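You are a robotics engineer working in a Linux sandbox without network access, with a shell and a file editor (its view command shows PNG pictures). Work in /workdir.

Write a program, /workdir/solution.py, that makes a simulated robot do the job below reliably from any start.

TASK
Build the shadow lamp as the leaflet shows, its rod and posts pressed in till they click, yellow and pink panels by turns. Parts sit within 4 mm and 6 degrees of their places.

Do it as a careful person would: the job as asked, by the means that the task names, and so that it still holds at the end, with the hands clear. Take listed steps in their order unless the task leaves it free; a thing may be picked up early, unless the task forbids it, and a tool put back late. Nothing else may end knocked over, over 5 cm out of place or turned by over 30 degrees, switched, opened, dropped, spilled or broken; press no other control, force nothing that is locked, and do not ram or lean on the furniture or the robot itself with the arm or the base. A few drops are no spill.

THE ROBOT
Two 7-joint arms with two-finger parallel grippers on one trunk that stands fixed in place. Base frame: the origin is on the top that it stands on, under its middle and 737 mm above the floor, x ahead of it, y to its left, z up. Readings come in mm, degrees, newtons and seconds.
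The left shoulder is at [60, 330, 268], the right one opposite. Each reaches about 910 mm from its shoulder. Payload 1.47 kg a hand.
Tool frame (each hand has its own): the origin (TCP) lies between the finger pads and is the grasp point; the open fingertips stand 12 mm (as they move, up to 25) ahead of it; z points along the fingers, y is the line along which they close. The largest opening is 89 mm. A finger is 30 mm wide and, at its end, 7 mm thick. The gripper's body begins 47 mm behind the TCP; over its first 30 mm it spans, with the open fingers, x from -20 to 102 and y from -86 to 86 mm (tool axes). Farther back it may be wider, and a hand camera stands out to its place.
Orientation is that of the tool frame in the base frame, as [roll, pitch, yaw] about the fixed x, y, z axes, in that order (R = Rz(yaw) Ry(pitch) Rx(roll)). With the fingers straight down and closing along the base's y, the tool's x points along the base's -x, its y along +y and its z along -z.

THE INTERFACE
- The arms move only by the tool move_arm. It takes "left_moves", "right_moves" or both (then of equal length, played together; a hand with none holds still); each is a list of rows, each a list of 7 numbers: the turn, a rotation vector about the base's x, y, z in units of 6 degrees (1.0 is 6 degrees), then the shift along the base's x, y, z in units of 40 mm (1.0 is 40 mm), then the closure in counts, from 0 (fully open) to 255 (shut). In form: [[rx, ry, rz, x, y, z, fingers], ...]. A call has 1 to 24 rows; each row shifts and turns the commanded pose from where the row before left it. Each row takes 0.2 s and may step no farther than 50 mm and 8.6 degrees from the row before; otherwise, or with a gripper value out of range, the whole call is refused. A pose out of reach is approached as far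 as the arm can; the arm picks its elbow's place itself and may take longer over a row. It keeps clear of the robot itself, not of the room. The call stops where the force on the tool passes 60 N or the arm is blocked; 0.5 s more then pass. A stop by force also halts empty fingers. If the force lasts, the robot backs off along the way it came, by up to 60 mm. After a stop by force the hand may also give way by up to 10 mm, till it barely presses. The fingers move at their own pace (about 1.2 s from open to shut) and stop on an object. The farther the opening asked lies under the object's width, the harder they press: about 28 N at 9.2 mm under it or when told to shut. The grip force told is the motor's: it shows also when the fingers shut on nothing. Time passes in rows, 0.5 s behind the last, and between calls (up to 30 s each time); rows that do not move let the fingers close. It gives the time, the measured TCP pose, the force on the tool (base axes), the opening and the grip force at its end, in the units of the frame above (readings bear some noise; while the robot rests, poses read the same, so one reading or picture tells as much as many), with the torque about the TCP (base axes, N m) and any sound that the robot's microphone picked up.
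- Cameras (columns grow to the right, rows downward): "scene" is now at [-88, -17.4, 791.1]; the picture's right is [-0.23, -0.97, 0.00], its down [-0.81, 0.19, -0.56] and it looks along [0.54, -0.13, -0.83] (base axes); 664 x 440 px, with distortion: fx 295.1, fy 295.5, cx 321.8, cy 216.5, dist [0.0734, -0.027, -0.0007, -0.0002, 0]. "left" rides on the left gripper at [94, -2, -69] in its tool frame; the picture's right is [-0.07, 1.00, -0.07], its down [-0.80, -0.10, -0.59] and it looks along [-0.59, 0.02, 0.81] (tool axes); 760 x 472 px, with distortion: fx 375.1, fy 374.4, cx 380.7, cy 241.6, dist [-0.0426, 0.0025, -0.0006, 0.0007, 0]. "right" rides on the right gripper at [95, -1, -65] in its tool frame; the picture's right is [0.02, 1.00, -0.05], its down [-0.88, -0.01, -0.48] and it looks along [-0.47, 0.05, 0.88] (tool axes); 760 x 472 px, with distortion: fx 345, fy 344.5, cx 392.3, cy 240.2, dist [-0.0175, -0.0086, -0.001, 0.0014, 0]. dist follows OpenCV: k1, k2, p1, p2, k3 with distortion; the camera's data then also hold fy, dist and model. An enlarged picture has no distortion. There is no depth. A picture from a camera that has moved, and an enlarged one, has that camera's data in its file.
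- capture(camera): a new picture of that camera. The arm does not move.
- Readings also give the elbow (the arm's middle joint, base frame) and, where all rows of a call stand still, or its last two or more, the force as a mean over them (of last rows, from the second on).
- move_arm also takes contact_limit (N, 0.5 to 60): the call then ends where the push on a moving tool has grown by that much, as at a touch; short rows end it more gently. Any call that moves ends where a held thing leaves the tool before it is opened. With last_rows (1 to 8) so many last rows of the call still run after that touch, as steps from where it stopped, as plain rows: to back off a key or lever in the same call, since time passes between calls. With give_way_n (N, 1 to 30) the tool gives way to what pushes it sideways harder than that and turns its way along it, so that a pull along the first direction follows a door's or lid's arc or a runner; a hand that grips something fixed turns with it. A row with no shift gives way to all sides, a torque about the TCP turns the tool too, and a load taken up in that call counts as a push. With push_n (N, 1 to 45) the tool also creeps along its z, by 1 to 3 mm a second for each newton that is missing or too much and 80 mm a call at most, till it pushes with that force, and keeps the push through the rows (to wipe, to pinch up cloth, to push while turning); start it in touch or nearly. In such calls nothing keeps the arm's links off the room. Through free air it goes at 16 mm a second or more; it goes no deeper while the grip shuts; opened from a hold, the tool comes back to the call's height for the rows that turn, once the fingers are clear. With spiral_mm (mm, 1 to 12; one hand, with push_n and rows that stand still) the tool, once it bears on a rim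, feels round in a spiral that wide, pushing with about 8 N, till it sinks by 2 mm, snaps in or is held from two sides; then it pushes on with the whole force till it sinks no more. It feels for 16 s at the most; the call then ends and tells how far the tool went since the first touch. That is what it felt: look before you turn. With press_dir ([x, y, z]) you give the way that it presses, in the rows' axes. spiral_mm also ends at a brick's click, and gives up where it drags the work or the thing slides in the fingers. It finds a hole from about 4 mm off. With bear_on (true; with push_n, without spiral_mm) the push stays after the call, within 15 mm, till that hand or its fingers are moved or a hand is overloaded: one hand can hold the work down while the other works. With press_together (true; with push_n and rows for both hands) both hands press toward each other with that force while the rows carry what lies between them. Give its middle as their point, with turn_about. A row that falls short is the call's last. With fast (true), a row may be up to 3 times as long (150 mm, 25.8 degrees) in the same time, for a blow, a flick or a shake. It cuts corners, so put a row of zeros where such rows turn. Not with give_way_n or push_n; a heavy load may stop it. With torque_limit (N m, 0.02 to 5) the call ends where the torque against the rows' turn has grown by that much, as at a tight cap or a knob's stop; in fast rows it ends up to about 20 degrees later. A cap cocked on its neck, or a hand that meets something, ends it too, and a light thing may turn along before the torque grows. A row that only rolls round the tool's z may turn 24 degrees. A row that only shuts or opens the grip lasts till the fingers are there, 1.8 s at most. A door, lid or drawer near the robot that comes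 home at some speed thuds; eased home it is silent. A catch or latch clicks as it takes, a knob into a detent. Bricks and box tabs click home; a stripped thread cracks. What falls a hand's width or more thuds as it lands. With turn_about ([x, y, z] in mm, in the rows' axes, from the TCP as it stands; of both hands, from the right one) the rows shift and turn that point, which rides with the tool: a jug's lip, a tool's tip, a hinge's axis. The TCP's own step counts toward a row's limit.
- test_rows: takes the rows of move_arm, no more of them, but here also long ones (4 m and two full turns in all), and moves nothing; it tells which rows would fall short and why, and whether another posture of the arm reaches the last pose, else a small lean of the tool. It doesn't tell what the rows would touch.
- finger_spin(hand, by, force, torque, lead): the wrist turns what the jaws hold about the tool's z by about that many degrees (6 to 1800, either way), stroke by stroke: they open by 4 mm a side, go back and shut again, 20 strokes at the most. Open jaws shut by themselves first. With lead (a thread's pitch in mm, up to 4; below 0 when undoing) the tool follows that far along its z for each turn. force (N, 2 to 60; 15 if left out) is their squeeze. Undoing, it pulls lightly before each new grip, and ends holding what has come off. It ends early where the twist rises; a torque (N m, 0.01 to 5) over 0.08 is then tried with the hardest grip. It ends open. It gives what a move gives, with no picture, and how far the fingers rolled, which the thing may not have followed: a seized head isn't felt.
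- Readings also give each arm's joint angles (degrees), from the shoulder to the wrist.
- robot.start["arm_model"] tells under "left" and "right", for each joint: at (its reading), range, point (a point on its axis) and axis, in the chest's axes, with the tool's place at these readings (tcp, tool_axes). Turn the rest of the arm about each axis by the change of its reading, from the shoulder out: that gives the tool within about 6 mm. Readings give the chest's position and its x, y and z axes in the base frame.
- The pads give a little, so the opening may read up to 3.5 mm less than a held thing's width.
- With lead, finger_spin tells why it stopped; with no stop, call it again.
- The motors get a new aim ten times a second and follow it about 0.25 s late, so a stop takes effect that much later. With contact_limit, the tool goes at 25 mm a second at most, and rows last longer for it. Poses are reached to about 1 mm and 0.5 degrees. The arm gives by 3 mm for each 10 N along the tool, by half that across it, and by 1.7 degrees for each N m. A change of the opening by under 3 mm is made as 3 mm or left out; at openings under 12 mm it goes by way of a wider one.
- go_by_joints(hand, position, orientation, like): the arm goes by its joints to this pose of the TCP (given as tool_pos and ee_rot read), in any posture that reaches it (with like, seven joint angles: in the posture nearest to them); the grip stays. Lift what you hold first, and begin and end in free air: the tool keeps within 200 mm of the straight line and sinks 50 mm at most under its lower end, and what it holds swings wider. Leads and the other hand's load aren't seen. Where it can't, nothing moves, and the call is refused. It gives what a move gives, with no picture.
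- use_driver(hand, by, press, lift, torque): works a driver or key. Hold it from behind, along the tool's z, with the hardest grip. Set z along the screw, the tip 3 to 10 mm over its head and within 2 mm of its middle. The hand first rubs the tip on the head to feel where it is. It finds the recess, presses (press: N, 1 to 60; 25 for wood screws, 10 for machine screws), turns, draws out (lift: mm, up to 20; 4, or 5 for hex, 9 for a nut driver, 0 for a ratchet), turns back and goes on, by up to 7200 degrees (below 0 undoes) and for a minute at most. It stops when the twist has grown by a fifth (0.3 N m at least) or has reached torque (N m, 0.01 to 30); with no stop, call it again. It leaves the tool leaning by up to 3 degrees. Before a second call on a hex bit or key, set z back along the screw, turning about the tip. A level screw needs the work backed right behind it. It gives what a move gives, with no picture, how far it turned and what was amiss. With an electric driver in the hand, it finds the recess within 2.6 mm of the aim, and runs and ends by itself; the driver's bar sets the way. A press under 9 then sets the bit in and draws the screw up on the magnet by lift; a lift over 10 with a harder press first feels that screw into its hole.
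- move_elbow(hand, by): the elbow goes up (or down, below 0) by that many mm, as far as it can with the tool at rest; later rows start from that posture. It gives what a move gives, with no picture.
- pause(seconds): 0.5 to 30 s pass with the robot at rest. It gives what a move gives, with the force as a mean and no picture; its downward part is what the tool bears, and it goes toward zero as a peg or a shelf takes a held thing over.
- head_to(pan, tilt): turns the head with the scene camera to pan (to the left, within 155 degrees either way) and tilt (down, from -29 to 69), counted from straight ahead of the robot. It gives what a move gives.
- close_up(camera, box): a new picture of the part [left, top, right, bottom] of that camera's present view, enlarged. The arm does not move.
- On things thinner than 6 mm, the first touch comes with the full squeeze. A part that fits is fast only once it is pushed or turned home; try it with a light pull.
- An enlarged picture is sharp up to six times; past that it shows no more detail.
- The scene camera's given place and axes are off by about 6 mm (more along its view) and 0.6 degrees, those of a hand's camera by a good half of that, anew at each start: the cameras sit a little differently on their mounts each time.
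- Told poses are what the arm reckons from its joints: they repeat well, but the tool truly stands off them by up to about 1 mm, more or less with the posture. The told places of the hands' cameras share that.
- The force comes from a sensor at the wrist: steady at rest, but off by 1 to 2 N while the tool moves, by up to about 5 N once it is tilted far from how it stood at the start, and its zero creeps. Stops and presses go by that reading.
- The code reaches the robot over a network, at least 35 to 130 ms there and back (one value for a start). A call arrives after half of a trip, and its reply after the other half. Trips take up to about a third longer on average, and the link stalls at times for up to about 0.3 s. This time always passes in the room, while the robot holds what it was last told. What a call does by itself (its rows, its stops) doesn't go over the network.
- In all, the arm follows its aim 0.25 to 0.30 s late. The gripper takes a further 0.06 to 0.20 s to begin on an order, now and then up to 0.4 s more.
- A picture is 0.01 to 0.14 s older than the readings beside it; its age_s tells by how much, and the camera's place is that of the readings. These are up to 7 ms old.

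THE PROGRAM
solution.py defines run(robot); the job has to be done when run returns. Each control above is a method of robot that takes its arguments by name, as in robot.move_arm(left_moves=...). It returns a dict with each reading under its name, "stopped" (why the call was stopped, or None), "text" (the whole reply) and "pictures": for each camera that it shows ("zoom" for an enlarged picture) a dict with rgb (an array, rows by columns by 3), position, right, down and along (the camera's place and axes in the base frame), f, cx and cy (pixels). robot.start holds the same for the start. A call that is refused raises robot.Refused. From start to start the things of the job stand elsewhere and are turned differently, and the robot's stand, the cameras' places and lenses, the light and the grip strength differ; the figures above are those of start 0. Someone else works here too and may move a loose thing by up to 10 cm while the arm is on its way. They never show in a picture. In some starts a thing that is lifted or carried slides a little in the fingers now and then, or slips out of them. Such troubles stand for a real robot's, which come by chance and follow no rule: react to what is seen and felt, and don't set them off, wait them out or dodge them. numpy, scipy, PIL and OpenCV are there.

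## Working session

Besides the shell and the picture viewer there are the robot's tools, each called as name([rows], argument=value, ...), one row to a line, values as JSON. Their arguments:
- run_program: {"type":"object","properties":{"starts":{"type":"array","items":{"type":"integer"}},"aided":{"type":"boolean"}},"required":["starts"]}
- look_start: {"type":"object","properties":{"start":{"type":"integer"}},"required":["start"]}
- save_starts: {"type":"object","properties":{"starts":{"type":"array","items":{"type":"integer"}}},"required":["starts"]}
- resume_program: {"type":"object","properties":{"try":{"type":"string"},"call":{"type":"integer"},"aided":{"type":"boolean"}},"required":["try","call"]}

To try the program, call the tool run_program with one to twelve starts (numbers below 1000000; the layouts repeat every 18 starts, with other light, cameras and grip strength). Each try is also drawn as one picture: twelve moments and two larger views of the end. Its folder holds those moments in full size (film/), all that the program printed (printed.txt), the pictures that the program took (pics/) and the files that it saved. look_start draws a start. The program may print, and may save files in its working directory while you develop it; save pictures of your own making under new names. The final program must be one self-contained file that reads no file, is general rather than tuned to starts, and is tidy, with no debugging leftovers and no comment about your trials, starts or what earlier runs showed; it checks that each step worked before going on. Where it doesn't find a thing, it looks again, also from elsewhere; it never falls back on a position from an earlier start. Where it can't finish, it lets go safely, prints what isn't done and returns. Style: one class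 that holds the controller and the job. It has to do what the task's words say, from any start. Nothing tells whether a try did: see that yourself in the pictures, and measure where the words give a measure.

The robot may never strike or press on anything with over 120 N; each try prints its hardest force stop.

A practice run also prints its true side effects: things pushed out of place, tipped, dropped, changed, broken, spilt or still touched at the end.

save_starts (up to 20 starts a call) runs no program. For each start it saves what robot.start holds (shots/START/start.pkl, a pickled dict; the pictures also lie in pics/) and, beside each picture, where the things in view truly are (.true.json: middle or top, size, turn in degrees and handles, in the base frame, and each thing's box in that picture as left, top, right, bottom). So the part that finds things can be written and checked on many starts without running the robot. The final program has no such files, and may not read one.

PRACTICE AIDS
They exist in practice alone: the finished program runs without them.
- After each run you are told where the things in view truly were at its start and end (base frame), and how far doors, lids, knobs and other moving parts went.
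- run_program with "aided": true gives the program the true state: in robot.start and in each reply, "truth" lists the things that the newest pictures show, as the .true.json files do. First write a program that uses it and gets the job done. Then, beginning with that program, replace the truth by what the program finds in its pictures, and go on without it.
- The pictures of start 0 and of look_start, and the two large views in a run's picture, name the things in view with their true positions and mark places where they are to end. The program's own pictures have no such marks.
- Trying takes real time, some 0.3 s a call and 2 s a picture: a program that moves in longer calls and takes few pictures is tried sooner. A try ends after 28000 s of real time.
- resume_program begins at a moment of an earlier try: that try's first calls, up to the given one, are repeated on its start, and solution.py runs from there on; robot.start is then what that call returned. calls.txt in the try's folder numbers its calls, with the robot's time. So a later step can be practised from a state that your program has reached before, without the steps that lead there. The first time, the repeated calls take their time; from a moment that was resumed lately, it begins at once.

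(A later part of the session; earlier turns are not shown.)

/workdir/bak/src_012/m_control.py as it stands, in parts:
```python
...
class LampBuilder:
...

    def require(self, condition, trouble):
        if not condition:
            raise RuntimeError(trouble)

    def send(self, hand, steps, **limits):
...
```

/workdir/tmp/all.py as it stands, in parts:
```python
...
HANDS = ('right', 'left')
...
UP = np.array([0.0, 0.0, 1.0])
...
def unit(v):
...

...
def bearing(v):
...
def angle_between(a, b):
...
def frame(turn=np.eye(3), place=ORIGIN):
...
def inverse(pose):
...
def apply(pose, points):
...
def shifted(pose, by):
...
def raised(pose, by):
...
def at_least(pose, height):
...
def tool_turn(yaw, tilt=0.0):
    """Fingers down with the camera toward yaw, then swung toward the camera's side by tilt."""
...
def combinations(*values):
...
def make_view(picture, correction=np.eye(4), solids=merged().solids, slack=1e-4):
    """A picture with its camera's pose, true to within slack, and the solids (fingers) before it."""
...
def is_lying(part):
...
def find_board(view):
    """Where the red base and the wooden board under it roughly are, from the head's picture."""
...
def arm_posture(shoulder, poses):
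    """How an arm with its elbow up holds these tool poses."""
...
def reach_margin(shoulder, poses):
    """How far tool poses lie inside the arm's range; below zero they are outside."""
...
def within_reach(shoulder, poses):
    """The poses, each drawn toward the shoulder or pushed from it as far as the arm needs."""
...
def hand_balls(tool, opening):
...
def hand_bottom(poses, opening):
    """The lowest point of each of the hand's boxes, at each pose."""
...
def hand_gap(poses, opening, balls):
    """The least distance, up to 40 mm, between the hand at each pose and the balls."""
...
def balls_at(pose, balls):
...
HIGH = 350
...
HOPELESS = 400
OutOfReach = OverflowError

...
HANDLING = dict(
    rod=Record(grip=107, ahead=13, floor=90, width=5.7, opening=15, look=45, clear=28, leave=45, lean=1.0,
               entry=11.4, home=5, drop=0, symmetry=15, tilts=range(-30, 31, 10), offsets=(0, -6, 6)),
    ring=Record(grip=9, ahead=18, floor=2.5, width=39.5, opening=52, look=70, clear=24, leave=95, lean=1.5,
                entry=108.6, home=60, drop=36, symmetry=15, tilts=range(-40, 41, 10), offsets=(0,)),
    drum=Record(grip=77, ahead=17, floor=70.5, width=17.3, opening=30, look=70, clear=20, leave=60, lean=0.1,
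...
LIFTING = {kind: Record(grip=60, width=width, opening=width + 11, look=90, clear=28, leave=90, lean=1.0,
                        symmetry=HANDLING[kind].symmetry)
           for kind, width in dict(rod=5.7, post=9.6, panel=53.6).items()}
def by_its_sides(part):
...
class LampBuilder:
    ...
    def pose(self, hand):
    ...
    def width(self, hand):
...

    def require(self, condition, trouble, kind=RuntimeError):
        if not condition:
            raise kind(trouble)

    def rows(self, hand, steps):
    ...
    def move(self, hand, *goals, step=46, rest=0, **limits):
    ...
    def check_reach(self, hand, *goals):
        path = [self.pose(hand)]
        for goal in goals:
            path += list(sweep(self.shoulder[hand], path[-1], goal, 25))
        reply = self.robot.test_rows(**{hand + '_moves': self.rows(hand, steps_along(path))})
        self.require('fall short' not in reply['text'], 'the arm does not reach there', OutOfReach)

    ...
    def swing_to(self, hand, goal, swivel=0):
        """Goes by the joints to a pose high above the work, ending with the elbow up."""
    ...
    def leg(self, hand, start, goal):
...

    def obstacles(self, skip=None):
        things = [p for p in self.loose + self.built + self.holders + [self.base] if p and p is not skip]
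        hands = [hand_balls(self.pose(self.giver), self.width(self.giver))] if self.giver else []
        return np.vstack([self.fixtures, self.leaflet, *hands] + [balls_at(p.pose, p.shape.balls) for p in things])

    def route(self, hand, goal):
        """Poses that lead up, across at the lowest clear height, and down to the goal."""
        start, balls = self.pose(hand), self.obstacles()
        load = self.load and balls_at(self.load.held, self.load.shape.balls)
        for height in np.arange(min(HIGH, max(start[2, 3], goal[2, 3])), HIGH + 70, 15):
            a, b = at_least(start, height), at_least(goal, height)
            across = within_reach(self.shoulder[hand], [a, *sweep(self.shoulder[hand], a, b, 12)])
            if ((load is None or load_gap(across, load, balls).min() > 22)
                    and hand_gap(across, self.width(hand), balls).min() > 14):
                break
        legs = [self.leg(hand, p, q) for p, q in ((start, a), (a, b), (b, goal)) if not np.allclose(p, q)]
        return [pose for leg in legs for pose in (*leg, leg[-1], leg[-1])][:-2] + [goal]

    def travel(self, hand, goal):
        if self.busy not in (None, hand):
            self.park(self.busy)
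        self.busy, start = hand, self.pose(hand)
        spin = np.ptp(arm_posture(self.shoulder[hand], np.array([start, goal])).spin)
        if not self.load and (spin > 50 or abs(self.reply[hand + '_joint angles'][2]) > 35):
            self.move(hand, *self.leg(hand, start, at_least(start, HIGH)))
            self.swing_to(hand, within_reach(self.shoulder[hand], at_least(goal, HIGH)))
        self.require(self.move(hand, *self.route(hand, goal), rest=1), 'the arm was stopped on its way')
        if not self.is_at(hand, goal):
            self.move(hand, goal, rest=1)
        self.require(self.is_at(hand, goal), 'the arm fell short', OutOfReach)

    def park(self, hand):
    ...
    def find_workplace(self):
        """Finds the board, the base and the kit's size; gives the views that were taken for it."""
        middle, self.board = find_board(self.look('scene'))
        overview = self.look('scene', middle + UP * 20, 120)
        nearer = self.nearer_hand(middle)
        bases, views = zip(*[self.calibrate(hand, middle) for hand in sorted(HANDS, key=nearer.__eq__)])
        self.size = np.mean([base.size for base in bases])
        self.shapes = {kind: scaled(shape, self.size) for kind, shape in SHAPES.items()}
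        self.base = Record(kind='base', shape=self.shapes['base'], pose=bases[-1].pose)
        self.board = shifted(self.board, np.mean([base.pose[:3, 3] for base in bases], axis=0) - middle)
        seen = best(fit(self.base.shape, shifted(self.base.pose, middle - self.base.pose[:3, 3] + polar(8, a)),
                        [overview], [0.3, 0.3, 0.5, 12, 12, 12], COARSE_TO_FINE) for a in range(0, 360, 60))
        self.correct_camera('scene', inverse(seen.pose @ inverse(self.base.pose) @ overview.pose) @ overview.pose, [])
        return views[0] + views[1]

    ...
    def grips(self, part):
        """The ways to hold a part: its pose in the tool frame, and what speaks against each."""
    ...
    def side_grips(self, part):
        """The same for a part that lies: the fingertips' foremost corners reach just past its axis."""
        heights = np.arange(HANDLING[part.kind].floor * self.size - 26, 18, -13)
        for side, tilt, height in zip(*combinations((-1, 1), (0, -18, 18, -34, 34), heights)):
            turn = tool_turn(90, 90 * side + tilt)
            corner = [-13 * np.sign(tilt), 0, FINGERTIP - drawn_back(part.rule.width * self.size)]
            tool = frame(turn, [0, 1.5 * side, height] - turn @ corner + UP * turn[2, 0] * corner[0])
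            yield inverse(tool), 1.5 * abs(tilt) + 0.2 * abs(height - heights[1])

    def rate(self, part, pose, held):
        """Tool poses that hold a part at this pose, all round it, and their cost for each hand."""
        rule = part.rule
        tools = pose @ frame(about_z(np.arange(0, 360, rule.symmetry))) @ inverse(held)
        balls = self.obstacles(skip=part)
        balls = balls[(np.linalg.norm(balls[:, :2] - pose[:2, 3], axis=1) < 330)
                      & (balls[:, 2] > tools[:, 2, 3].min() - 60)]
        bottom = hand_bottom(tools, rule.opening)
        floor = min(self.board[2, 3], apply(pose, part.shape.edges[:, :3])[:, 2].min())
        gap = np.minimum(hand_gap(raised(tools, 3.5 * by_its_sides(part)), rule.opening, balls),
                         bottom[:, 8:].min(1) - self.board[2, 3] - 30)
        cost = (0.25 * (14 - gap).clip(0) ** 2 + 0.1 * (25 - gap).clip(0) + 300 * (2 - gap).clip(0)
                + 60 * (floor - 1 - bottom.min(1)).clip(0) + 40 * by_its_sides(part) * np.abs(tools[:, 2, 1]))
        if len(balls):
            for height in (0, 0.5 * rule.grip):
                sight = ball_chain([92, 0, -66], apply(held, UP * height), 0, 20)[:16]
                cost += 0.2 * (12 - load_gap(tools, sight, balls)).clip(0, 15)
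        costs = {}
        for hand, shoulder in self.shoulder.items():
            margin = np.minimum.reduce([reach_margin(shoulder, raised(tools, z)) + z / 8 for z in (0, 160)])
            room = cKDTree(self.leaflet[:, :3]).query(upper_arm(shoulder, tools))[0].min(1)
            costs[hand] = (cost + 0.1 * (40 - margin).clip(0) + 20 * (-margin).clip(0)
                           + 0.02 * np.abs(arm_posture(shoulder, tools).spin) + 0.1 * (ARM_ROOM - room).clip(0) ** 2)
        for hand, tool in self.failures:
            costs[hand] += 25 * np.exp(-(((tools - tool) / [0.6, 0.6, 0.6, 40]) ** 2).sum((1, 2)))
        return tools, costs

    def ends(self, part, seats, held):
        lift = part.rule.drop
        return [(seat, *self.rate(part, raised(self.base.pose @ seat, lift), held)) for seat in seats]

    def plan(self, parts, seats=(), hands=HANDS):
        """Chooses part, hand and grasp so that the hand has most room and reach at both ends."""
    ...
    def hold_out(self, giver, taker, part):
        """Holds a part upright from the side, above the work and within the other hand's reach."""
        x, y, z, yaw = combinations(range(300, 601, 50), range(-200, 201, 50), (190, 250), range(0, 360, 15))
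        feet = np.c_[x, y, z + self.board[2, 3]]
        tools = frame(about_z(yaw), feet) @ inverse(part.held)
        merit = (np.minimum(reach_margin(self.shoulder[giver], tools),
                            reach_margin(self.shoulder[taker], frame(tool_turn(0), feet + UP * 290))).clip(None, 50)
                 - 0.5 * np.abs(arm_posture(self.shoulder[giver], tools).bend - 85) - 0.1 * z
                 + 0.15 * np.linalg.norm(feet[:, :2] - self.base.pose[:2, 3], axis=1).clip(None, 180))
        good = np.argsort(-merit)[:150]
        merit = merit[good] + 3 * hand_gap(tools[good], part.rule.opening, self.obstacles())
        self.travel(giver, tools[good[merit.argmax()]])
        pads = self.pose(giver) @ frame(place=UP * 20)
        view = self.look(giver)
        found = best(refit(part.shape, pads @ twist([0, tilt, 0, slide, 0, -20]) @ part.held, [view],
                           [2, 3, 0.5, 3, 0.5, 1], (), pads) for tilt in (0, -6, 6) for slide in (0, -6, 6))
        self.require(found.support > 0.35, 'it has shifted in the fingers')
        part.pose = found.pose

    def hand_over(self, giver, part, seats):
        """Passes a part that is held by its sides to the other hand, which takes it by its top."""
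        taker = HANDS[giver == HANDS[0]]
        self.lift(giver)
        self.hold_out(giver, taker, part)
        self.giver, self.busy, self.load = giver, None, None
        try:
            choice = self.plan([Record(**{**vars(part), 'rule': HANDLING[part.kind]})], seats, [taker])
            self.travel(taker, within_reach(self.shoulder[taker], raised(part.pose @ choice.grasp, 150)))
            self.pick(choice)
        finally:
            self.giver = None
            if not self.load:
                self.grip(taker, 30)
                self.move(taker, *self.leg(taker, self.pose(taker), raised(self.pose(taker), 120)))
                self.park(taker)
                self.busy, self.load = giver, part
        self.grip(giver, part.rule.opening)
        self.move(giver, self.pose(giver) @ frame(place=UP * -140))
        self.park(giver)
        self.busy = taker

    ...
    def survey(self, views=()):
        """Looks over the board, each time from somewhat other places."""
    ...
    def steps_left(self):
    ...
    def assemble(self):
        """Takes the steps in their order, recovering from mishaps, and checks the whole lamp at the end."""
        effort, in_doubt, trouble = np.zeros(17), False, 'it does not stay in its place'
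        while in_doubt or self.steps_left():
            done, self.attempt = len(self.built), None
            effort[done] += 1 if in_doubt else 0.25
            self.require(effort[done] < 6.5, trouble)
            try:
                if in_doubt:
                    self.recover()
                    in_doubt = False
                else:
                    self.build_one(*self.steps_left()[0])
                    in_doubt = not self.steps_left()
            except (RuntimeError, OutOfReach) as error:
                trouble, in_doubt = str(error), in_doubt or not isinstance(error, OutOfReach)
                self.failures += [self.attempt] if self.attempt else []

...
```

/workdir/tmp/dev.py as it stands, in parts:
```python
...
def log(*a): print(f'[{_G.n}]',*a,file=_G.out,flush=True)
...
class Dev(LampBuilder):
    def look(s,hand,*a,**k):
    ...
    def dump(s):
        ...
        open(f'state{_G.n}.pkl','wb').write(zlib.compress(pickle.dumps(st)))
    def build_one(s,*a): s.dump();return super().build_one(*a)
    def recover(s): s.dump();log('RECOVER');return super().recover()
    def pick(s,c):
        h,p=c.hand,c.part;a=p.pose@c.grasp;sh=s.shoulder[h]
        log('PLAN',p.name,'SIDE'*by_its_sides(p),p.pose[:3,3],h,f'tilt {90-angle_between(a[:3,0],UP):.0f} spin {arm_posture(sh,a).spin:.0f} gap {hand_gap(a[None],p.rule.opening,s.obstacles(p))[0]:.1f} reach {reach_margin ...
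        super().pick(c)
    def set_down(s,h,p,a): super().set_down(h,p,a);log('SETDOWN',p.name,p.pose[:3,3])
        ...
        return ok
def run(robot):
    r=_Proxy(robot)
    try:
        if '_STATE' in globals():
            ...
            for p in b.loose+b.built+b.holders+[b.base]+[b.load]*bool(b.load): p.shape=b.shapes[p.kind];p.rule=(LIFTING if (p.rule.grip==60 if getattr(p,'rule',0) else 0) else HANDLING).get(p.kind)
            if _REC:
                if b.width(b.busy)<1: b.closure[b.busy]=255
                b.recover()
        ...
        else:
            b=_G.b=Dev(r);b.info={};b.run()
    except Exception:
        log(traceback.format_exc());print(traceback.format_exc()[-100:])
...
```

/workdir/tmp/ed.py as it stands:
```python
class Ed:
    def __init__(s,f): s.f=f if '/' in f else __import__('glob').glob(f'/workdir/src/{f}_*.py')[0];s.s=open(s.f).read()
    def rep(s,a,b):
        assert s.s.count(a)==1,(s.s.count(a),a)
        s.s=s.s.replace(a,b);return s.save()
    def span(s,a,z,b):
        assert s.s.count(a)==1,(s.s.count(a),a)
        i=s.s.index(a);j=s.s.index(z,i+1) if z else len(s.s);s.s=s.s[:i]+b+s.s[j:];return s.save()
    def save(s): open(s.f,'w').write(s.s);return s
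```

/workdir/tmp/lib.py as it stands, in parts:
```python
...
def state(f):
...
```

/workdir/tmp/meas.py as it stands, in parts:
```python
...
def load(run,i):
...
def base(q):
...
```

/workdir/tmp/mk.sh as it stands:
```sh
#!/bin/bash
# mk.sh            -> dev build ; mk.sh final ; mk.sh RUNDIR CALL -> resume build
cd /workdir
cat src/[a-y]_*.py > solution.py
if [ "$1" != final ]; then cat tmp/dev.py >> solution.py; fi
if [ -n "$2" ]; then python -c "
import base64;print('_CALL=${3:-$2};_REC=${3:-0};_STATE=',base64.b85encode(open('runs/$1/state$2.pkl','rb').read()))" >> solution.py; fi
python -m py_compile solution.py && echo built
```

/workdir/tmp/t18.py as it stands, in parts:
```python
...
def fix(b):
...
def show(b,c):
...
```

```bash
cd /workdir && cat > tmp/t19.py <<'E'
__name__='x';exec(open('/workdir/tmp/t18.py').read())
b=fix(state('runs/018_start6/state120.pkl'));p=[p for p in b.loose if p.name=='ring'][0]
print(apply(p.pose,p.shape.edges[:,:3])[:,2].min(),b.board[2,3])
for held,bias in list(b.grips(p))[-2:]:
    T,c=b.rate(p,p.pose,held)
    for i in np.nonzero(abs(bearing(T[:,:3,0])-15)<40)[0]:
      print(round(bias),f'{c["right"][i]:.0f} tilt {90-angle_between(T[i,:3,0],UP):.0f} yaw {bearing(T[i,:3,0]):.0f}',hand_gap(T[i:i+1],52,b.obstacles(p)),hand_bottom(T[i:i+1],52)[0,:2],reach_margin(b.shoulder['right'],T[i]).round(),arm_posture(b.shoulder['right'],T[i]).spin.round())
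E
python tmp/t19.py
```

```text
-3.115806172624721 8.22491464080354
6 4228 tilt 28 yaw 26 [17.71] [17.13 -4.78] 18.0 25.0
6 5198 tilt 33 yaw 40 [24.8] [15.79 -5.42] 6.0 45.0
6 5729 tilt 39 yaw 54 [36.12] [13.88 -5.17] -14.0 62.0
6 64 tilt 14 yaw -13 [1.93] [17.06  1.67] 2.0 -40.0
6 642 tilt 18 yaw 0 [13.71] [17.79 -1.12] 16.0 -19.0
6 2655 tilt 22 yaw 13 [14.87] [17.82 -3.32] 21.0 4.0
8 5995 tilt 37 yaw 21 [13.92] [17.03 -4.89] 46.0 30.0
8 7155 tilt 42 yaw 34 [22.49] [15.9  -5.31] 32.0 51.0
8 7574 tilt 48 yaw 48 [36.37] [14.18 -4.87] 7.0 67.0
8 1939 tilt 23 yaw -16 [-4.17] [16.4  1. ] 27.0 -49.0
8 2006 tilt 27 yaw -4 [-4.17] [17.29 -1.62] 44.0 -25.0
8 4212 tilt 31 yaw 8 [7.5] [17.51 -3.63] 48.0 3.0
```

```bash
cd /workdir && python - <<'E'
exec(open('tmp/ed.py').read())
p=Ed('p')
p.span("        gap = np.minimum(hand_gap(raised(tools, 3.5","        if len(balls):",'''        gap = np.minimum(hand_gap(raised(tools, 3.5 * by_its_sides(part)), rule.opening, balls),
                         (bottom[:, 8:].min(1) - self.board[2, 3]) / 3)
        cost = (0.25 * (14 - gap).clip(0) ** 2 + 0.1 * (25 - gap).clip(0) + 300 * (2 - gap).clip(0)
                + 60 * (floor - 1 - bottom.min(1)).clip(0) + 40 * by_its_sides(part) * np.abs(tools[:, 2, 1]))
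''')
E
python tmp/t18.py; tmp/mk.sh 020_start7 676
```

```text
ring left cost 35 tilt -20 yaw -49 gap 16.5 reach 49 room [ 89.04  95.05 115.5  132.21 167.99]
ring right cost 20 tilt 18 yaw 0 gap 13.7 reach 16 room [432.19 433.41 437.87 362.58 371.02]
ring left cost 22 tilt -20 yaw -51 gap 25.1 reach 41 room [ 99.75  97.06 109.96 120.05 151.3 ]
yellow panel left cost 95 tilt 3 yaw -48 gap 16.1 reach 55 room [ 80.37  93.44 116.52 128.64 144.3 ]
built
```

resume_program(try="020_start7", call=676, aided=true)

```text
start 7: the program ran to its end; ended at 1021 s after 67 calls; force stops 0; side effects: sl panel4 is still touched; shadow lantern leaflet is still touched; picture: runs/021_start7/film.png
truly, at the start (base frame, mm): white light ring middle [465.0, -112.0, 22.0], turned -106.0 degrees; shadow drum middle [552.0, -13.0, 55.0], turned -123.0 degrees; yellow lamp panel middle [474.0, 275.0, 81.0], turned -147.0 degrees; pink lamp panel middle [574.0, 185.0, 81.0], turned -144.0 degrees; yellow lamp panel middle [628.0, 150.0, 81.0], turned -134.0 degrees; pink lamp panel middle [557.0, 337.0, 81.0], turned -142.0 degrees; yellow lamp panel middle [695.0, 205.0, 81.0], turned -139.0 degrees; pink lamp panel middle [651.0, 250.0, 81.0], turned -130.0 degrees; lamp roof middle [158.0, -110.0, 39.0], turned 96.0 degrees; brass pivot rod middle [349.0, -61.0, 72.0], turned -42.0 degrees; bamboo post middle [253.0, -261.0, 92.0], turned 135.0 degrees; bamboo post middle [326.0, -184.0, 92.0], turned 52.0 degrees; bamboo post middle [371.0, -167.0, 92.0], turned -172.0 degrees; bamboo post middle [225.0, -231.0, 92.0], turned 80.0 degrees; bamboo post middle [292.0, -151.0, 92.0], turned -114.0 degrees; bamboo post middle [352.0, -109.0, 92.0], turned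 -38.0 degrees
truly, at the end (base frame, mm): white light ring middle [409.0, 71.0, 45.0], turned -153.0 degrees; shadow drum middle [409.0, 70.0, 117.0], turned -106.0 degrees; yellow lamp panel middle [430.0, 134.0, 93.0], turned 163.0 degrees; pink lamp panel middle [575.0, 184.0, 81.0], turned -144.0 degrees; yellow lamp panel middle [455.0, 22.0, 93.0], turned -137.0 degrees; pink lamp panel middle [557.0, 336.0, 81.0], turned -142.0 degrees; yellow lamp panel middle [401.0, 104.0, 351.0], turned -56.0 degrees; pink lamp panel middle [651.0, 250.0, 81.0], turned -130.0 degrees; lamp roof middle [160.0, -112.0, 39.0], turned 96.0 degrees; bamboo post middle [354.0, 18.0, 104.0], turned 149.0 degrees; bamboo post middle [427.0, -5.0, 104.0], turned 67.0 degrees; bamboo post middle [466.0, 122.0, 104.0], turned -156.0 degrees; bamboo post middle [483.0, 47.0, 104.0], turned -98.0 degrees; bamboo post middle [336.0, 93.0, 104.0], turned -20.0 degrees; leaflet middle [240.0, 244.0, 132.0], turned 46.0 degrees; shadow lamp base middle [410.0, 70.0, 24.0], turned 43.0 degrees
tion.py", line 969, in require
    raise kind(trouble)
RuntimeError: the arm was stopped on its way

built 11 fails 7 real 326
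```

```bash
cd /workdir && grep -v '^  File\|^    ' runs/021_start7/log.txt | cut -c1-210 | head -50
```

```text
[676] PLAN yellow panel SIDE [689.2 215.9  43.7] left tilt 3 spin -37 gap 16.1 reach 55 cost 95 t=864 real=83
[678]   at [712.2 189.8 147.4] err [-0.1  0.2  0.   0.5 -0.   0.2] J [  9  42   4  71  -1  64 -36] w 64.8
[679]   fit sight_part panel sup 0.78 n 154 strain 1.4 d [-0.4 -0.3 -0.  -0.9  0.5 -1.5] est-true [ 0.3  0.7 -0.3] tilt 104.4/105
[688]   ev stopped in row 5 (left hand): the arm was blocked (upper arm on something outside); the commanded pose is now  | None
[688]     travel [ 466.9 -122.8  242.4] F [-0.1  0.7 -1.9] w 55.1 STOP
[688] FAIL the arm was stopped on its way
[688]   at [ 412.6 -187.5  237.9] err [  2.7 -18.8 -14.3  30.6   7.8 -78.5] J [  -3   59   44   76   48   88 -103] w 55.1
[688] RECOVER
[690]   SLID panel [-3.3  0.1  3.4] tilt 119
[691]   at [519.3  14.8 384.9] err [ 0.1  0.1 -0.3  0.3 -2.1  0.5] J [ 25  26  14  56  -4 103  22] w 55.1
[693]   at [411.3 -29.9 384.9] err [0.  0.1 0.1 0.4 0.2 0.5] J [ 21   7  30  84  -8  91 -84] w 55.1
[696]   at [426.6  85.9 384.9] err [-0.2  0.1  0.3 -0.8 -0.3  1.1] J [  7 -10  22 103   7  84 133] w 55.1
[699]   at [478.2 -38.7 384.9] err [ 0.2 -0.  -0.3  1.3 -0.9  0.5] J [ 22  29  36  56 -19 104 -24] w 55.1
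[700] found roo63@159,-109 pin58@560,336 pin58@576,184 pin55@653,249 holders 11
[702]   ev stopped in row 20 (left hand): the arm was blocked (upper arm on something outside); the commanded pose is now | None
[702]     travel [ 419.5 -167.7  359. ] F [-0.5  1.3 -1. ] w 55.1 STOP
[702] FAIL the arm was stopped on its way
[702]   at [ 412.6 -187.5  237.9] err [  0.6 -15.2  -7.8 121.    9.2  20. ] J [-11  60  70  82  40  75 -96] w 55.1
[702] RECOVER
[705]   at [470.7  81.1 384.9] err [-0.1 -0.   0.1  1.1 -2.1  1.3] J [-6  8 42 82 -5 96  5] w 55.1
[707]   at [354.9  65.9 384.9] err [-0.   0.1 -0.2  0.5  0.7 -0. ] J [   3  -20   33  108    7   87 -115] w 55.1
[710]   at [399.6 173.8 384.9] err [ 0.1  0.3  0.3  1.   0.9 -0.2] J [-55 -41  49 110  35 100  81] w 55.1
[713]   at [417.2 -11.8 368.7] err [-0.1 -0.2 -0.2  1.5 -1.1  1.2] J [-86 -25 117  74  10 102 -56] w 55.1
[714] found roo63@159,-109 pin58@560,336 pin58@576,184 pin55@653,249 holders 11
[717]   ev stopped in row 5 (left hand): the arm was blocked (forearm on something outside); the commanded pose is now th | None
[717]     travel [ 415.9 -187.8  274.3] F [-0.3  0.9 -1.9] w 55.1 STOP
[717] FAIL the arm was stopped on its way
[717]   at [ 412.6 -187.5  237.9] err [-1.2 -0.5  3.2 35.3 -2.5  9.4] J [-130  -57  150   77  116  127 -126] w 55.1
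[717] RECOVER
[719]   SLID panel [-3.   0.7  2.4] tilt 110
[720]   at [446.2 -45.8 384.9] err [-0.1 -0.2  0.1 -0.7  1.2  1.4] J [-93 -42  96  61  42 112 -24] w 55.1
[722]   at [330.4 -30.6 384.9] err [-0.1  0.3 -0.4 -1.9  1.1 -0.1] J [ -24  -19   66   98   13   88 -124] w 55.1
[725]   SLID panel [-1.4 -1.9  1.4] tilt 126
[725]   at [401.5  62.1 384.9] err [ 0.2 -0.2  0.2 -2.2 -0.9 -0.2] J [-72 -56  57  96  55 115  70] w 55.1
[727]   at [505.1  34.5 368.7] err [-0.  -0.  -0.4  0.1 -0.1 -0.2] J [-114  -45   98   56   54  122   25] w 55.1
[728] found roo63@159,-109 pin58@560,336 pin58@576,184 pin55@653,249 holders 11
[731]   ev stopped in row 14 (left hand): the arm was blocked (forearm on something outside); the commanded pose is now t | None
[731]     travel [ 415. -188.  277.] F [-0.6  1.2 -1.9] w 55.1 STOP
[731] FAIL the arm was stopped on its way
[731]   at [ 412.6 -187.5  237.9] err [-1.3 -0.5  2.7 37.6 -2.  10.9] J [-128  -58  146   78  120  129 -125] w 55.1
[731] RECOVER
[734]   at [538.8  44.9 384.9] err [ 0.1 -0.2 -0.1  0.6  0.5  0.5] J [-115  -50   90   50   55  119  -23] w 55.1
[736]   at [423.   29.7 384.9] err [ 0.   0.2  0.1 -0.4 -0.3  0.7] J [ -58  -31   75   92   27   92 -132] w 55.1
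[739]   ev stopped in row 5 (left hand): the arm was blocked (upper arm on something outside); the commanded pose is now  | None
[739]     travel [460.8 122.8 385.4] F [ 0.1  0.3 -0.2] w 55.1 STOP
[739] FAIL the arm was stopped on its way
[739]   at [467.7 137.6 384.9] err [ -0.4   0.7  33.8 -14.8  -6.9   0.8] J [-88 -60  57  93  59 117  40] w 55.1
[739] RECOVER
[741]   at [417.3  25.7 384.9] err [-0.   0.1 -0.  -0.2 -0.3 -0.5] J [-76 -47  72  82  44 112 -38] w 55.1
[743]   ev stopped in row 13 (left hand): the arm was blocked (upper arm on something outside); the commanded pose is now | None
```

View /workdir/runs/021_start7/film.png

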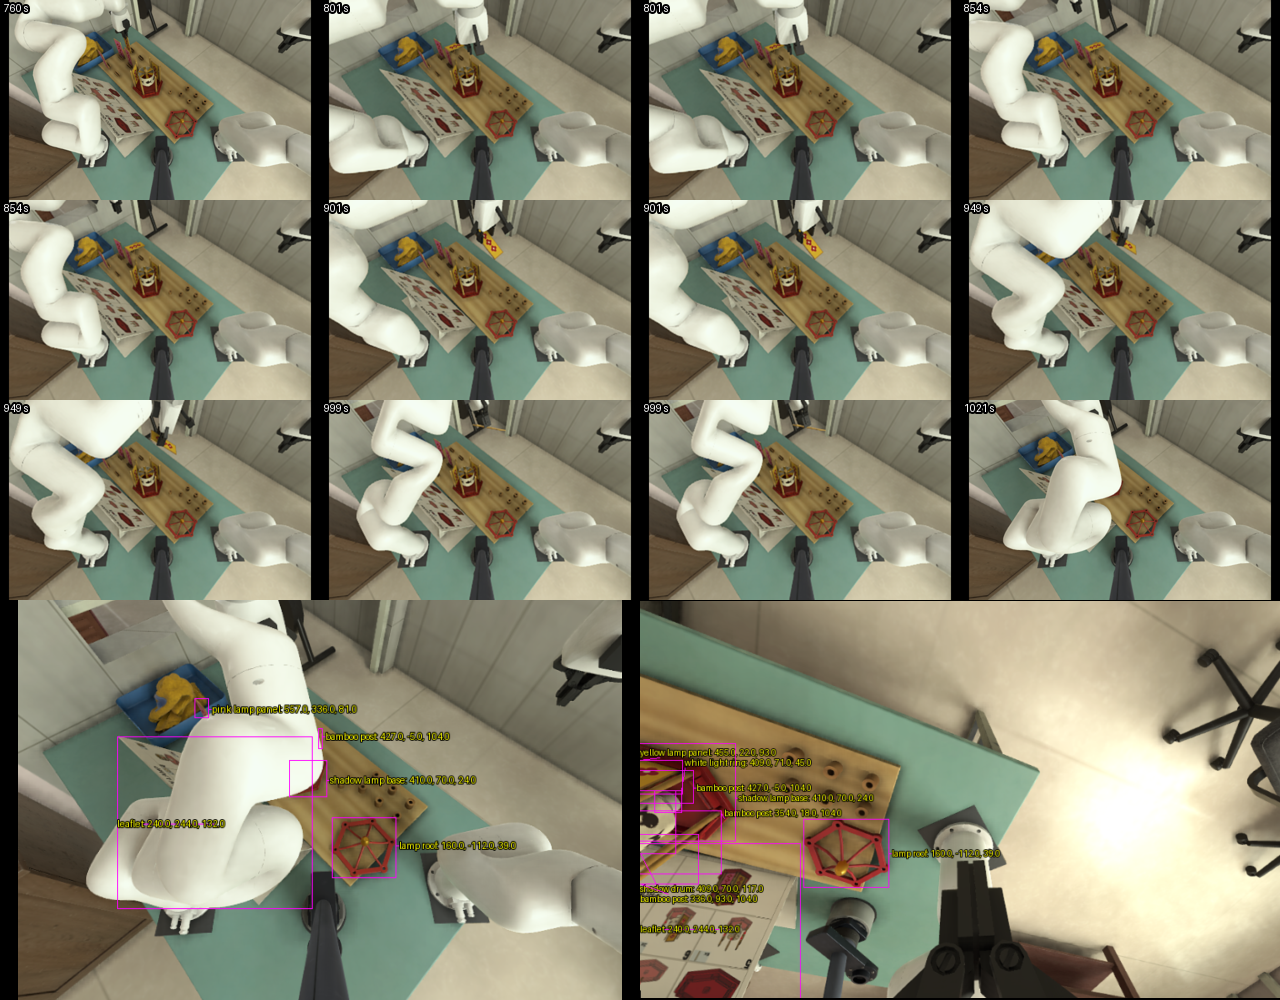

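```bash
cd /workdir && python - <<'E'
exec(open('tmp/ed.py').read())
p=Ed('p')
p.span('        """Holds a part upright from the side, above','        pads = self.pose(giver)','''        """Holds a part out high above the work, its top slanting up toward the other arm."""
        toward = unit(self.shoulder[taker] - self.shoulder[giver])
        x, y, yaw, tilt = combinations((330, 380, 430), (-100, 0, 100), (-90, 90), range(-60, 61, 10))
        tools = frame(tool_turn(yaw, tilt), np.c_[x, y, 0 * x + HIGH])
        merit = (0.1 * np.linalg.norm(tools[:, :2, 3] - self.base.pose[:2, 3], axis=1) - 0.03 * tilt ** 2
                 - 0.2 * angle_between(tools[:, :3, :3] @ part.held[:3, 2], UP + 0.8 * toward) ** 2)
        self.travel(giver, within_reach(self.shoulder[giver], tools[merit.argmax()]))
''')
p.rep("            self.travel(taker, within_reach(self.shoulder[taker], raised(part.pose @ choice.grasp, 150)))\n",
"            self.travel(taker, within_reach(self.shoulder[taker], part.pose @ raised(choice.grasp, 200)))\n")
p.rep("self.move(taker, *self.leg(taker, self.pose(taker), raised(self.pose(taker), 120)))","self.move(taker, shifted(self.pose(taker), 150 * part.pose[:3, 2]))")
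p.rep("self.move(giver, self.pose(giver) @ frame(place=UP * -140))","self.move(giver, self.pose(giver) @ frame(place=UP * -150))")
p.rep("yield inverse(tool), 1.5 * abs(tilt) + 0.2 * abs(height - heights[1])","yield inverse(tool), 1.5 * abs(tilt) + 0.2 * abs(height - heights[1]) + 15 * (side > 0)")
m=Ed('m')
m.span("        if not self.load and (spin > 50 or","        self.require(self.move(hand, *self.route",'''        if (spin > 50 and not self.load) or abs(self.reply[hand + '_joint angles'][2]) > (45 if self.load else 35):
            height = HIGH + 80 * bool(self.load)
            self.move(hand, *self.leg(hand, start, at_least(start, height)))
            self.swing_to(hand, within_reach(self.shoulder[hand], at_least(goal, height)))
''')
E
python - <<'E'
__name__='x';exec(open('/workdir/tmp/t18.py').read())
b=fix(state('runs/020_start7/state676.pkl'));P=[p for p in b.loose if is_lying(p)];c=b.plan(P);show(b,c);print(inverse(c.grasp))
for h,bias in b.side_grips(P[0]):
    if bias in(0,15): print(bias,h[:3,2],h[:3,3])
E
grep -h ' at \[' runs/019_start*/log.txt | awk -F'J \\[' '{print $2}' | awk '{j=$3<0?-$3:$3; if(j>40) n++; t++} END{print n,t}'
```

```text
yellow panel left cost 110 tilt 3 yaw -48 gap 16.1 reach 55 room [ 80.37  93.44 116.52 128.64 144.3 ]
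[[ -0.    -0.31   0.95 -40.44]
 [  1.    -0.    -0.    -0.  ]
 [  0.     0.95   0.31  11.65]
 [  0.     0.     0.     1.  ]]
0.0 [-1.  0. -0.] [67.71 -0.   20.64]
15.0 [ 1.  0. -0.] [-67.71   0.    20.64]
1 210
```

```bash
cd /workdir && tmp/mk.sh 020_start7 676
```

```text
built
```

resume_program(try="020_start7", call=676, aided=true)

```text
start 7: the program ran to its end; ended at 1094 s after 105 calls; force stops 0; side effects: sl panel4 is still touched; picture: runs/022_start7/film.png
truly, at the start (base frame, mm): white light ring middle [465.0, -112.0, 22.0], turned -106.0 degrees; shadow drum middle [552.0, -13.0, 55.0], turned -123.0 degrees; yellow lamp panel middle [474.0, 275.0, 81.0], turned -147.0 degrees; pink lamp panel middle [574.0, 185.0, 81.0], turned -144.0 degrees; yellow lamp panel middle [628.0, 150.0, 81.0], turned -134.0 degrees; pink lamp panel middle [557.0, 337.0, 81.0], turned -142.0 degrees; yellow lamp panel middle [695.0, 205.0, 81.0], turned -139.0 degrees; pink lamp panel middle [651.0, 250.0, 81.0], turned -130.0 degrees; lamp roof middle [158.0, -110.0, 39.0], turned 96.0 degrees; brass pivot rod middle [349.0, -61.0, 72.0], turned -42.0 degrees; bamboo post middle [253.0, -261.0, 92.0], turned 135.0 degrees; bamboo post middle [326.0, -184.0, 92.0], turned 52.0 degrees; bamboo post middle [371.0, -167.0, 92.0], turned -172.0 degrees; bamboo post middle [225.0, -231.0, 92.0], turned 80.0 degrees; bamboo post middle [292.0, -151.0, 92.0], turned -114.0 degrees; bamboo post middle [352.0, -109.0, 92.0], turned -38.0 degrees
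truly, at the end (base frame, mm): white light ring middle [408.0, 72.0, 45.0], turned -153.0 degrees; shadow drum middle [408.0, 72.0, 117.0], turned -106.0 degrees; yellow lamp panel middle [429.0, 135.0, 93.0], turned 163.0 degrees; pink lamp panel middle [574.0, 185.0, 81.0], turned -144.0 degrees; yellow lamp panel middle [454.0, 23.0, 93.0], turned -137.0 degrees; pink lamp panel middle [557.0, 337.0, 81.0], turned -142.0 degrees; yellow lamp panel middle [492.0, 110.0, 335.0], turned -75.0 degrees; pink lamp panel middle [651.0, 250.0, 81.0], turned -130.0 degrees; lamp roof middle [158.0, -110.0, 39.0], turned 96.0 degrees; bamboo post middle [352.0, 20.0, 104.0], turned 149.0 degrees; bamboo post middle [425.0, -3.0, 104.0], turned 67.0 degrees; bamboo post middle [465.0, 124.0, 104.0], turned -157.0 degrees; bamboo post middle [392.0, 147.0, 104.0], turned 140.0 degrees; bamboo post middle [482.0, 49.0, 104.0], turned -98.0 degrees; bamboo post middle [335.0, 95.0, 104.0], turned -20.0 degrees; shadow lamp base middle [409.0, 72.0, 24.0], turned 43.0 degrees
ile "solution.py", line 969, in require
    raise kind(trouble)
RuntimeError: no hand can get at it

built 11 fails 6 real 358
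```

```bash
cd /workdir && grep -v '^  File\|^    ' runs/022_start7/log.txt | cut -c1-210 | head -12; ls runs/022_start7/state*; python - <<'E'
__name__='x';exec(open('/workdir/tmp/t18.py').read())
M=pickle.load(open('runs/022_start7/marks.pkl','rb'))
f=sorted(glob.glob('runs/022_start7/state*'))[1];b=fix(state(f));p=b.load;p.rule=LIFTING['panel']
print(f,p.pose)
tool=p.pose@inverse(p.held);b.giver='left';b.pose=lambda h:tool;b.width=lambda h:55.
q=Record(**{**vars(p),'rule':HANDLING['panel']})
for held,bias in list(b.grips(q))[::6]:
    T,c=b.rate(q,q.pose,held);a=arm_posture(b.shoulder['right'],T);print(bias,c['right'],hand_gap(T,15,b.obstacles()),reach_margin(b.shoulder['right'],T),a.spin,a.bend)
E
```

```text
[676] PLAN yellow panel SIDE [689.2 215.9  43.7] left tilt 3 spin -37 gap 16.1 reach 55 cost 110 t=864 real=1
[678]   at [712.2 189.8 147.4] err [ 0.1  0.3  0.1  0.4 -0.  -0.2] J [  9  42   4  71  -1  64 -36] w 64.8
[679]   fit sight_part panel sup 0.79 n 154 strain 1.3 d [-0.3 -0.2  0.  -0.9  0.4 -1.4] est-true [ 0.2  0.6 -0.3] tilt 104.5/105
[687]   at [ 330. -100.  350.] err [ 0.  -0.3  0.1 -0.6 -0.4 -0.3] J [ 20 -21  24 135  81  46 -97] w 55.1
[689]   at [ 344.9 -334.1  534.1] err [ 0.2 -0.1 -0.1 -0.7  1.2  0.4] J [ 13  11 -47  67  44 158 -21] w 0.0
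[689] PLAN yellow panel  [330.1 -83.6 311.7] right tilt -22 spin 15 gap 40.0 reach 43 cost 3020 t=891 real=38
[689] FAIL no hand can get at it
[693] RECOVER
[695]   at [519.3  14.8 384.9] err [ 0.2  0.1  0.1  0.1  0.9 -0.9] J [ 19  28  25  55  -9 104  25] w 55.1
[697]   at [411.3 -29.9 384.9] err [-0.2  0.2 -0.1 -0.8 -0.   0.5] J [ 11   9  41  83 -10  91 -83] w 55.1
[700]   at [426.6  85.9 384.9] err [ 0.2  0.1  0.2 -0.4  0.4 -0.2] J [ -8 -12  35 102  10  85 130] w 55.1
[703]   at [478.2 -38.7 384.9] err [-0.1 -0.5 -0.2  0.3  1.2  0.8] J [ 16  31  47  55 -25 106 -21] w 55.1
runs/022_start7/state676.pkl
runs/022_start7/state693.pkl
runs/022_start7/state704.pkl
runs/022_start7/state714.pkl
runs/022_start7/state725.pkl
runs/022_start7/state733.pkl
runs/022_start7/state743.pkl
runs/022_start7/state751.pkl
runs/022_start7/state762.pkl
runs/022_start7/state770.pkl
runs/022_start7/state693.pkl [[ -1.     0.01  -0.   330.06]
 [ -0.01  -0.66  -0.75 -83.56]
 [ -0.01  -0.75   0.66 311.71]
 [  0.     0.     0.     1.  ]]
7.0 [1000.84    2.33] [40. 40.] [-49.34  42.98] [-159.54   14.62] [ 47.89 113.51]
5.0 [355.72   2.57] [40. 40.] [-17.23  58.91] [-158.94   15.71] [ 61.42 105.55]
3.0 [196.05   3.34] [40. 40.] [-9.25 74.94] [-159.62   16.86] [71.88 97.53]
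1.0 [239.91   2.9 ] [40. 40.] [-11.45  91.23] [-160.73   18.06] [80.95 89.39]
1.0 [288.04   2.18] [40. 40.] [-13.88  66.74] [-161.94   19.27] [89.39 80.95]
3.0 [335.33   2.81] [40. 40.] [-16.29  22.8 ] [-163.14   20.38] [97.53 71.88]
5.0 [380.81 350.79] [40. 40.] [-18.58 -17.23] [-164.29   21.06] [105.55  61.42]
7.0 [424.57 996.1 ] [40. 40.] [-20.76 -49.34] [-165.38   20.46] [113.51  47.89]
```

```bash
cd /workdir && python - <<'E'
exec(open('tmp/ed.py').read())
m=Ed('m')
m.span("    def obstacles(self, skip=None):","    def route(",'''    def obstacles(self, skip=None, later=False):
        """Balls that cover what is in the way; a hand that passes a part on is gone later."""
        things = [p for p in self.loose + self.built + self.holders + [self.base] if p and p is not skip]
        hands = [hand_balls(self.pose(self.giver), self.width(self.giver))] if self.giver and not later else []
        return np.vstack([self.fixtures, self.leaflet, *hands] + [balls_at(p.pose, p.shape.balls) for p in things])

''')
p=Ed('p')
p.rep("def rate(self, part, pose, held):","def rate(self, part, pose, held, later=False):")
p.rep("balls = self.obstacles(skip=part)","balls = self.obstacles(part, later)")
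p.rep("raised(self.base.pose @ seat, lift), held)) for seat","raised(self.base.pose @ seat, lift), held, True)) for seat")
E
tmp/mk.sh 020_start7 676
```

```text
built
```

resume_program(try="020_start7", call=676, aided=true)

```text
start 7: the program ran to its end; ended at 1135 s after 208 calls; force stops 0; side effects: none; picture: runs/023_start7/film.png
truly, at the start (base frame, mm): white light ring middle [465.0, -112.0, 22.0], turned -106.0 degrees; shadow drum middle [552.0, -13.0, 55.0], turned -123.0 degrees; yellow lamp panel middle [474.0, 275.0, 81.0], turned -147.0 degrees; pink lamp panel middle [574.0, 185.0, 81.0], turned -144.0 degrees; yellow lamp panel middle [628.0, 150.0, 81.0], turned -134.0 degrees; pink lamp panel middle [557.0, 337.0, 81.0], turned -142.0 degrees; yellow lamp panel middle [695.0, 205.0, 81.0], turned -139.0 degrees; pink lamp panel middle [651.0, 250.0, 81.0], turned -130.0 degrees; lamp roof middle [158.0, -110.0, 39.0], turned 96.0 degrees; brass pivot rod middle [349.0, -61.0, 72.0], turned -42.0 degrees; bamboo post middle [253.0, -261.0, 92.0], turned 135.0 degrees; bamboo post middle [326.0, -184.0, 92.0], turned 52.0 degrees; bamboo post middle [371.0, -167.0, 92.0], turned -172.0 degrees; bamboo post middle [225.0, -231.0, 92.0], turned 80.0 degrees; bamboo post middle [292.0, -151.0, 92.0], turned -114.0 degrees; bamboo post middle [352.0, -109.0, 92.0], turned -38.0 degrees
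truly, at the end (base frame, mm): white light ring middle [408.0, 72.0, 45.0], turned -153.0 degrees; shadow drum middle [408.0, 72.0, 117.0], turned -107.0 degrees; yellow lamp panel middle [429.0, 135.0, 93.0], turned 162.0 degrees; pink lamp panel middle [472.0, 85.0, 93.0], turned 102.0 degrees; yellow lamp panel middle [454.0, 23.0, 93.0], turned -138.0 degrees; pink lamp panel middle [388.0, 9.0, 93.0], turned 162.0 degrees; yellow lamp panel middle [344.0, 57.0, 93.0], turned -78.0 degrees; pink lamp panel middle [366.0, 120.0, 93.0], turned -138.0 degrees; lamp roof middle [409.0, 72.0, 199.0], turned 162.0 degrees; brass pivot rod middle [409.0, 72.0, 84.0], turned -18.0 degrees; bamboo post middle [352.0, 20.0, 104.0], turned 149.0 degrees; bamboo post middle [425.0, -3.0, 104.0], turned 66.0 degrees; bamboo post middle [466.0, 124.0, 104.0], turned -157.0 degrees; bamboo post middle [392.0, 147.0, 104.0], turned 140.0 degrees; bamboo post middle [482.0, 49.0, 104.0], turned -98.0 degrees; bamboo post middle [335.0, 95.0, 104.0], turned -21.0 degrees
built 16 fails 0 real 371
```

```bash
cd /workdir && cp -r src bak/src_023; cut -c1-190 runs/023_start7/log.txt | head -18; tail -22 runs/023_start7/log.txt | cut -c1-160
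```

```text
[676] PLAN yellow panel SIDE [689.2 215.9  43.7] left tilt 3 spin -37 gap 16.1 reach 55 cost 110 t=864 real=1
[678]   at [712.2 189.8 147.4] err [-0.1  0.2  0.   0.5  0.1  0.2] J [  9  42   4  71  -1  64 -36] w 64.8
[679]   fit sight_part panel sup 0.78 n 154 strain 1.3 d [-0.2 -0.3 -0.  -0.8  0.5 -1.5] est-true [ 0.3  0.7 -0.4] tilt 104.5/105
[688]   at [ 330. -100.  350.] err [ 0.1 -0.2 -0.3  0.5 -0.6  0.2] J [ 21 -21  24 135  81  45 -96] w 55.1
[690]   at [ 333.  -336.3  535.1] err [-0.1 -0.1  0.2  0.2  0.1 -0.4] J [ 29 -33 -41  99  29 111   3] w 0.0
[690] PLAN yellow panel  [330.  -85.1 310.3] right tilt -0 spin 18 gap 40.0 reach 93 cost 32 t=892 real=39
[694]   at [ 331.6 -190.8  478.7] err [ 0.  -0.3  0.2  0.7  0.3 -0.3] J [ 21 -40 -19 122  36  90   8] w 14.9
[696]   fit sight_part panel sup 0.76 n 328 strain 0.4 d [-0.  -0.1 -0.   0.2  0.9  0.2] est-true [-0.3  0.7 -0.8] tilt 48.1/48
[707]   seat spin 49 gap 5.1 reach 117
[710]   at [335.4  55.6 195.3] err [ 0.   0.2  0.   0.1 -1.3  0.3] J [ 42   3  13 119  -1  58 -47] w 4.1
[713]   fit sight_seat sup 0.68 n 732 strain 1.8 d [ 0.  -0.   0.  -1.6 -0.2  0.2] 
[714]   fit views_from_head sup 0.73 n 517 strain 0.7 d [ 0.1  0.  -0.1  1.   0.4 -0.6] 
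[714]   fit hand panel sup 0.79 n 277 strain 2.5 d [-0.2 -0.3  0.  -0.   0.1 -0.7] est-true [ 0.3 -0.8 -0. ] tilt 0.2/0
[723]     lower [ 0.9  0.  -0.7] F [ 0.1 -0.4  1.8] w 4.1 
[727]   fit views_from_head sup 0.72 n 612 strain 0.8 d [ 0.1  0.  -0.1  1.1  0.4 -0.8] 
[727]   sits yellow panel True [-0.7  0.   0.4  0.4  0.3 -0.4]
[727] PLAN pink panel  [560.  336.5   9.9] left tilt 0 spin 37 gap 39.7 reach 116 cost 32 t=934 real=103
[731]   at [593.2 293.1 201.2] err [ 0.3 -0.2 -0.  -0.4 -0.6  0.3] J [ 12  14  -9 104   2  62  40] w 14.0
[851]   seat spin 18 gap 40.0 reach 117
[853]   at [409.5  72.7 263.1] err [-0.3  0.   0.3  0.8 -0.   0.3] J [ 15  -8  20 120   3  68  15] w 21.6
[856]   fit sight_seat sup 0.61 n 658 strain 1.0 d [-0.  -0.  -0.   0.6 -0.9 -0. ] 
[857]   fit views_from_head sup 0.69 n 573 strain 0.4 d [ 0.1  0.   0.   0.5  0.3 -0.2] 
[857]   fit hand roof sup 0.65 n 772 strain 5.8 d [-0.1 -0.   0.2 -0.  -0.   1.2] est-true [ 0.1  0.4 -0.1] tilt 0.4/0
[865]     lower [0.1 0.1 0.3] F [0.2 0.8 0.6] w 21.6 STOP
[869]   fit views_from_head sup 0.70 n 460 strain 0.5 d [ 0.1 -0.   0.   0.6  0.3 -0.3] 
[869]   sits roof True [-0.   0.1 -0.   0.   0.3 -0.3]
[869] RECOVER
[871]   at [519.3  14.8 384.9] err [ 0.1 -0.1 -0.2  0.1  0.6 -0. ] J [ 21  27  21  55  -8 104  24] w 33.2
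[875]   at [411.3 -29.9 384.9] err [-0.5 -0.  -0.  -0.4  0.2  1. ] J [ 41   7   7  83  -6  91 -86] w 33.2
[877]   at [411.6 209.8 327.3] err [ 0.2  0.1 -0.1  0.5  0.1 -0.7] J [ 32 -39 -28 144  29  57 -81] w 33.2
[881]   at [478.2 -38.7 384.9] err [-0.1  0.  -0.2 -0.5 -0.9 -0.3] J [ 46  25  -6  57   0 102 -34] w 33.2
[882]   sits drum True [-0.2 -0.1 -0.  -0.3 -0.1  0.2]
[882]   sits yellow panel True [-0.   0.1  0.6 -0.5  0.  -0.2]
[882]   sits yellow panel True [-0.2  0.1 -0.3  0.5 -0.1 -1.2]
[882]   sits yellow panel True [ 0.1  0.2 -1.1 -0.4  0.5 -0. ]
[882]   sits pink panel True [-0.1 -0.3  0.6  0.3 -0.1  0.7]
[882]   sits pink panel True [-1.2 -0.2  0.5 -0.1  0.1  1.5]
[882]   sits pink panel True [-2.   0.5  0.  -0.4 -0.3 -0.6]
[882]   sits roof True [-0.2 -0.   0.1  0.6 -0.  -0.3]
[882] found  holders 13
```

```bash
cd /workdir && python - <<'E'
exec(open('tmp/ed.py').read())
m=Ed('m')
m.rep("OutOfReach = OverflowError","OUT_OF_REACH = 'the arm does not reach there'")
m.rep('''    def require(self, condition, trouble, kind=RuntimeError):
        if not condition:
            raise kind(trouble)
''','''    def require(self, condition, trouble):
        if not condition:
            raise RuntimeError(trouble)
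''')
m.rep("'the arm does not reach there', OutOfReach)","OUT_OF_REACH)")
m.rep("'the arm fell short', OutOfReach)","OUT_OF_REACH)")
m.rep('''        middle, self.board = find_board(self.look('scene'))
''','''        self.camera['scene'] = self.look('scene')
        middle, self.board = find_board(self.camera['scene'])
''')
m.rep('''        self.size = np.mean([base.size for base in bases])
''','''        first, second = (base.pose[:2, 3] for base in bases)
        self.require(np.linalg.norm(first - second) < 6 and np.linalg.norm(first - middle[:2]) < 35,
                     'the base is not where it was')
        self.size = np.mean([base.size for base in bases])
''')
p=Ed('p')
p.span("            except (RuntimeError, OutOfReach) as error:","def run(robot):",'''            except (RuntimeError, ValueError, self.robot.Refused) as error:
                trouble = str(error)
                in_doubt |= trouble != OUT_OF_REACH
                self.failures += [self.attempt] if self.attempt else []

    def get_bearings(self):
        """Parks the arms and finds the work; where it is not found, the head turns and looks again."""
        for pan in (0, 25, -25, None):
            for hand in HANDS:
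                self.park(hand)
            try:
                return self.survey(self.find_workplace())
            except RuntimeError as error:
                self.require(pan is not None, str(error))
                self.reply = self.robot.head_to(pan=pan, tilt=55)

    def give_up(self, trouble):
        """Tells what is left to do, and puts down what is in the hand."""
        left = [f'{len(seats)} x {name}' for name, seats in self.steps_left()] if self.base else ['all']
        print(f'Not done: {", ".join(left)} ({trouble}).')
        for _ in range(3):
            if self.load:
                try:
                    self.set_down(self.busy, self.load, self.base.pose[:3, 3])
                except RuntimeError as error:
                    print(f'The {self.load.name} could not be put down ({error}).')

    def run(self):
        try:
            self.get_bearings()
            self.assemble()
            print('The lamp is built.')
        except Exception as error:
            self.give_up(error)
        if self.busy:
            self.park(self.busy)


''')
d=Ed('tmp/dev.py')
d.rep("    def recover(s):","    def give_up(s,e): log(traceback.format_exc()[-700:]);super().give_up(e)\n    def get_bearings(s):\n        if '_STATE' not in globals(): return super().get_bearings()\n        if _REC:\n            if s.width(s.busy)<1: s.closure[s.busy]=255\n            s.recover()\n    def recover(s):")
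d.span("            if _REC:\n                if b.width","        else:\n            b=_G.b=Dev(r)","            b.run()\n")
d.rep("    def build_one(s,*a): s.dump();return super().build_one(*a)","    def build_one(s,*a):\n        s.dump()\n        try: return super().build_one(*a)\n        except ValueError: log('FAIL',traceback.format_exc()[-900:]);raise")
d.rep("s.dump();log('RECOVER');return super().recover()","\n        s.dump();log('RECOVER')\n        try: return super().recover()\n        except ValueError: log('FAIL',traceback.format_exc()[-900:]);raise")
E
python - <<'E'
exec(open('/workdir/tmp/lib.py').read())
for d in sorted(glob.glob('shots/*'),key=lambda d:int(d[6:])):
    S=pickle.load(open(d+'/start.pkl','rb'));m,B=find_board(make_view(S['pictures']['scene']))
    T=[t for t in json.load(open(d+'/pics/000_scene.true.json'))['things'] if 'base' in t['name']]
    print(d[6:],(m-T[0]['centre'])[:2].round() if T else '-',end=' | ')
E
tmp/mk.sh
```

```text
0 - | 1 - | 2 - | 3 - | 4 - | 5 - | 6 - | 7 - | 8 - | 9 - | 10 - | 11 - | 12 - | 13 - | 14 - | 15 - | 16 - | 17 - | 18 - | 19 - | 20 - | 21 - | 22 - | 23 - | 24 - | 25 - | 26 - | 27 - | 28 [-24. -24.] | 29 - | 30 - | 31 - | 32 - | 33 - | 34 - | 35 - | 64 - | built
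```

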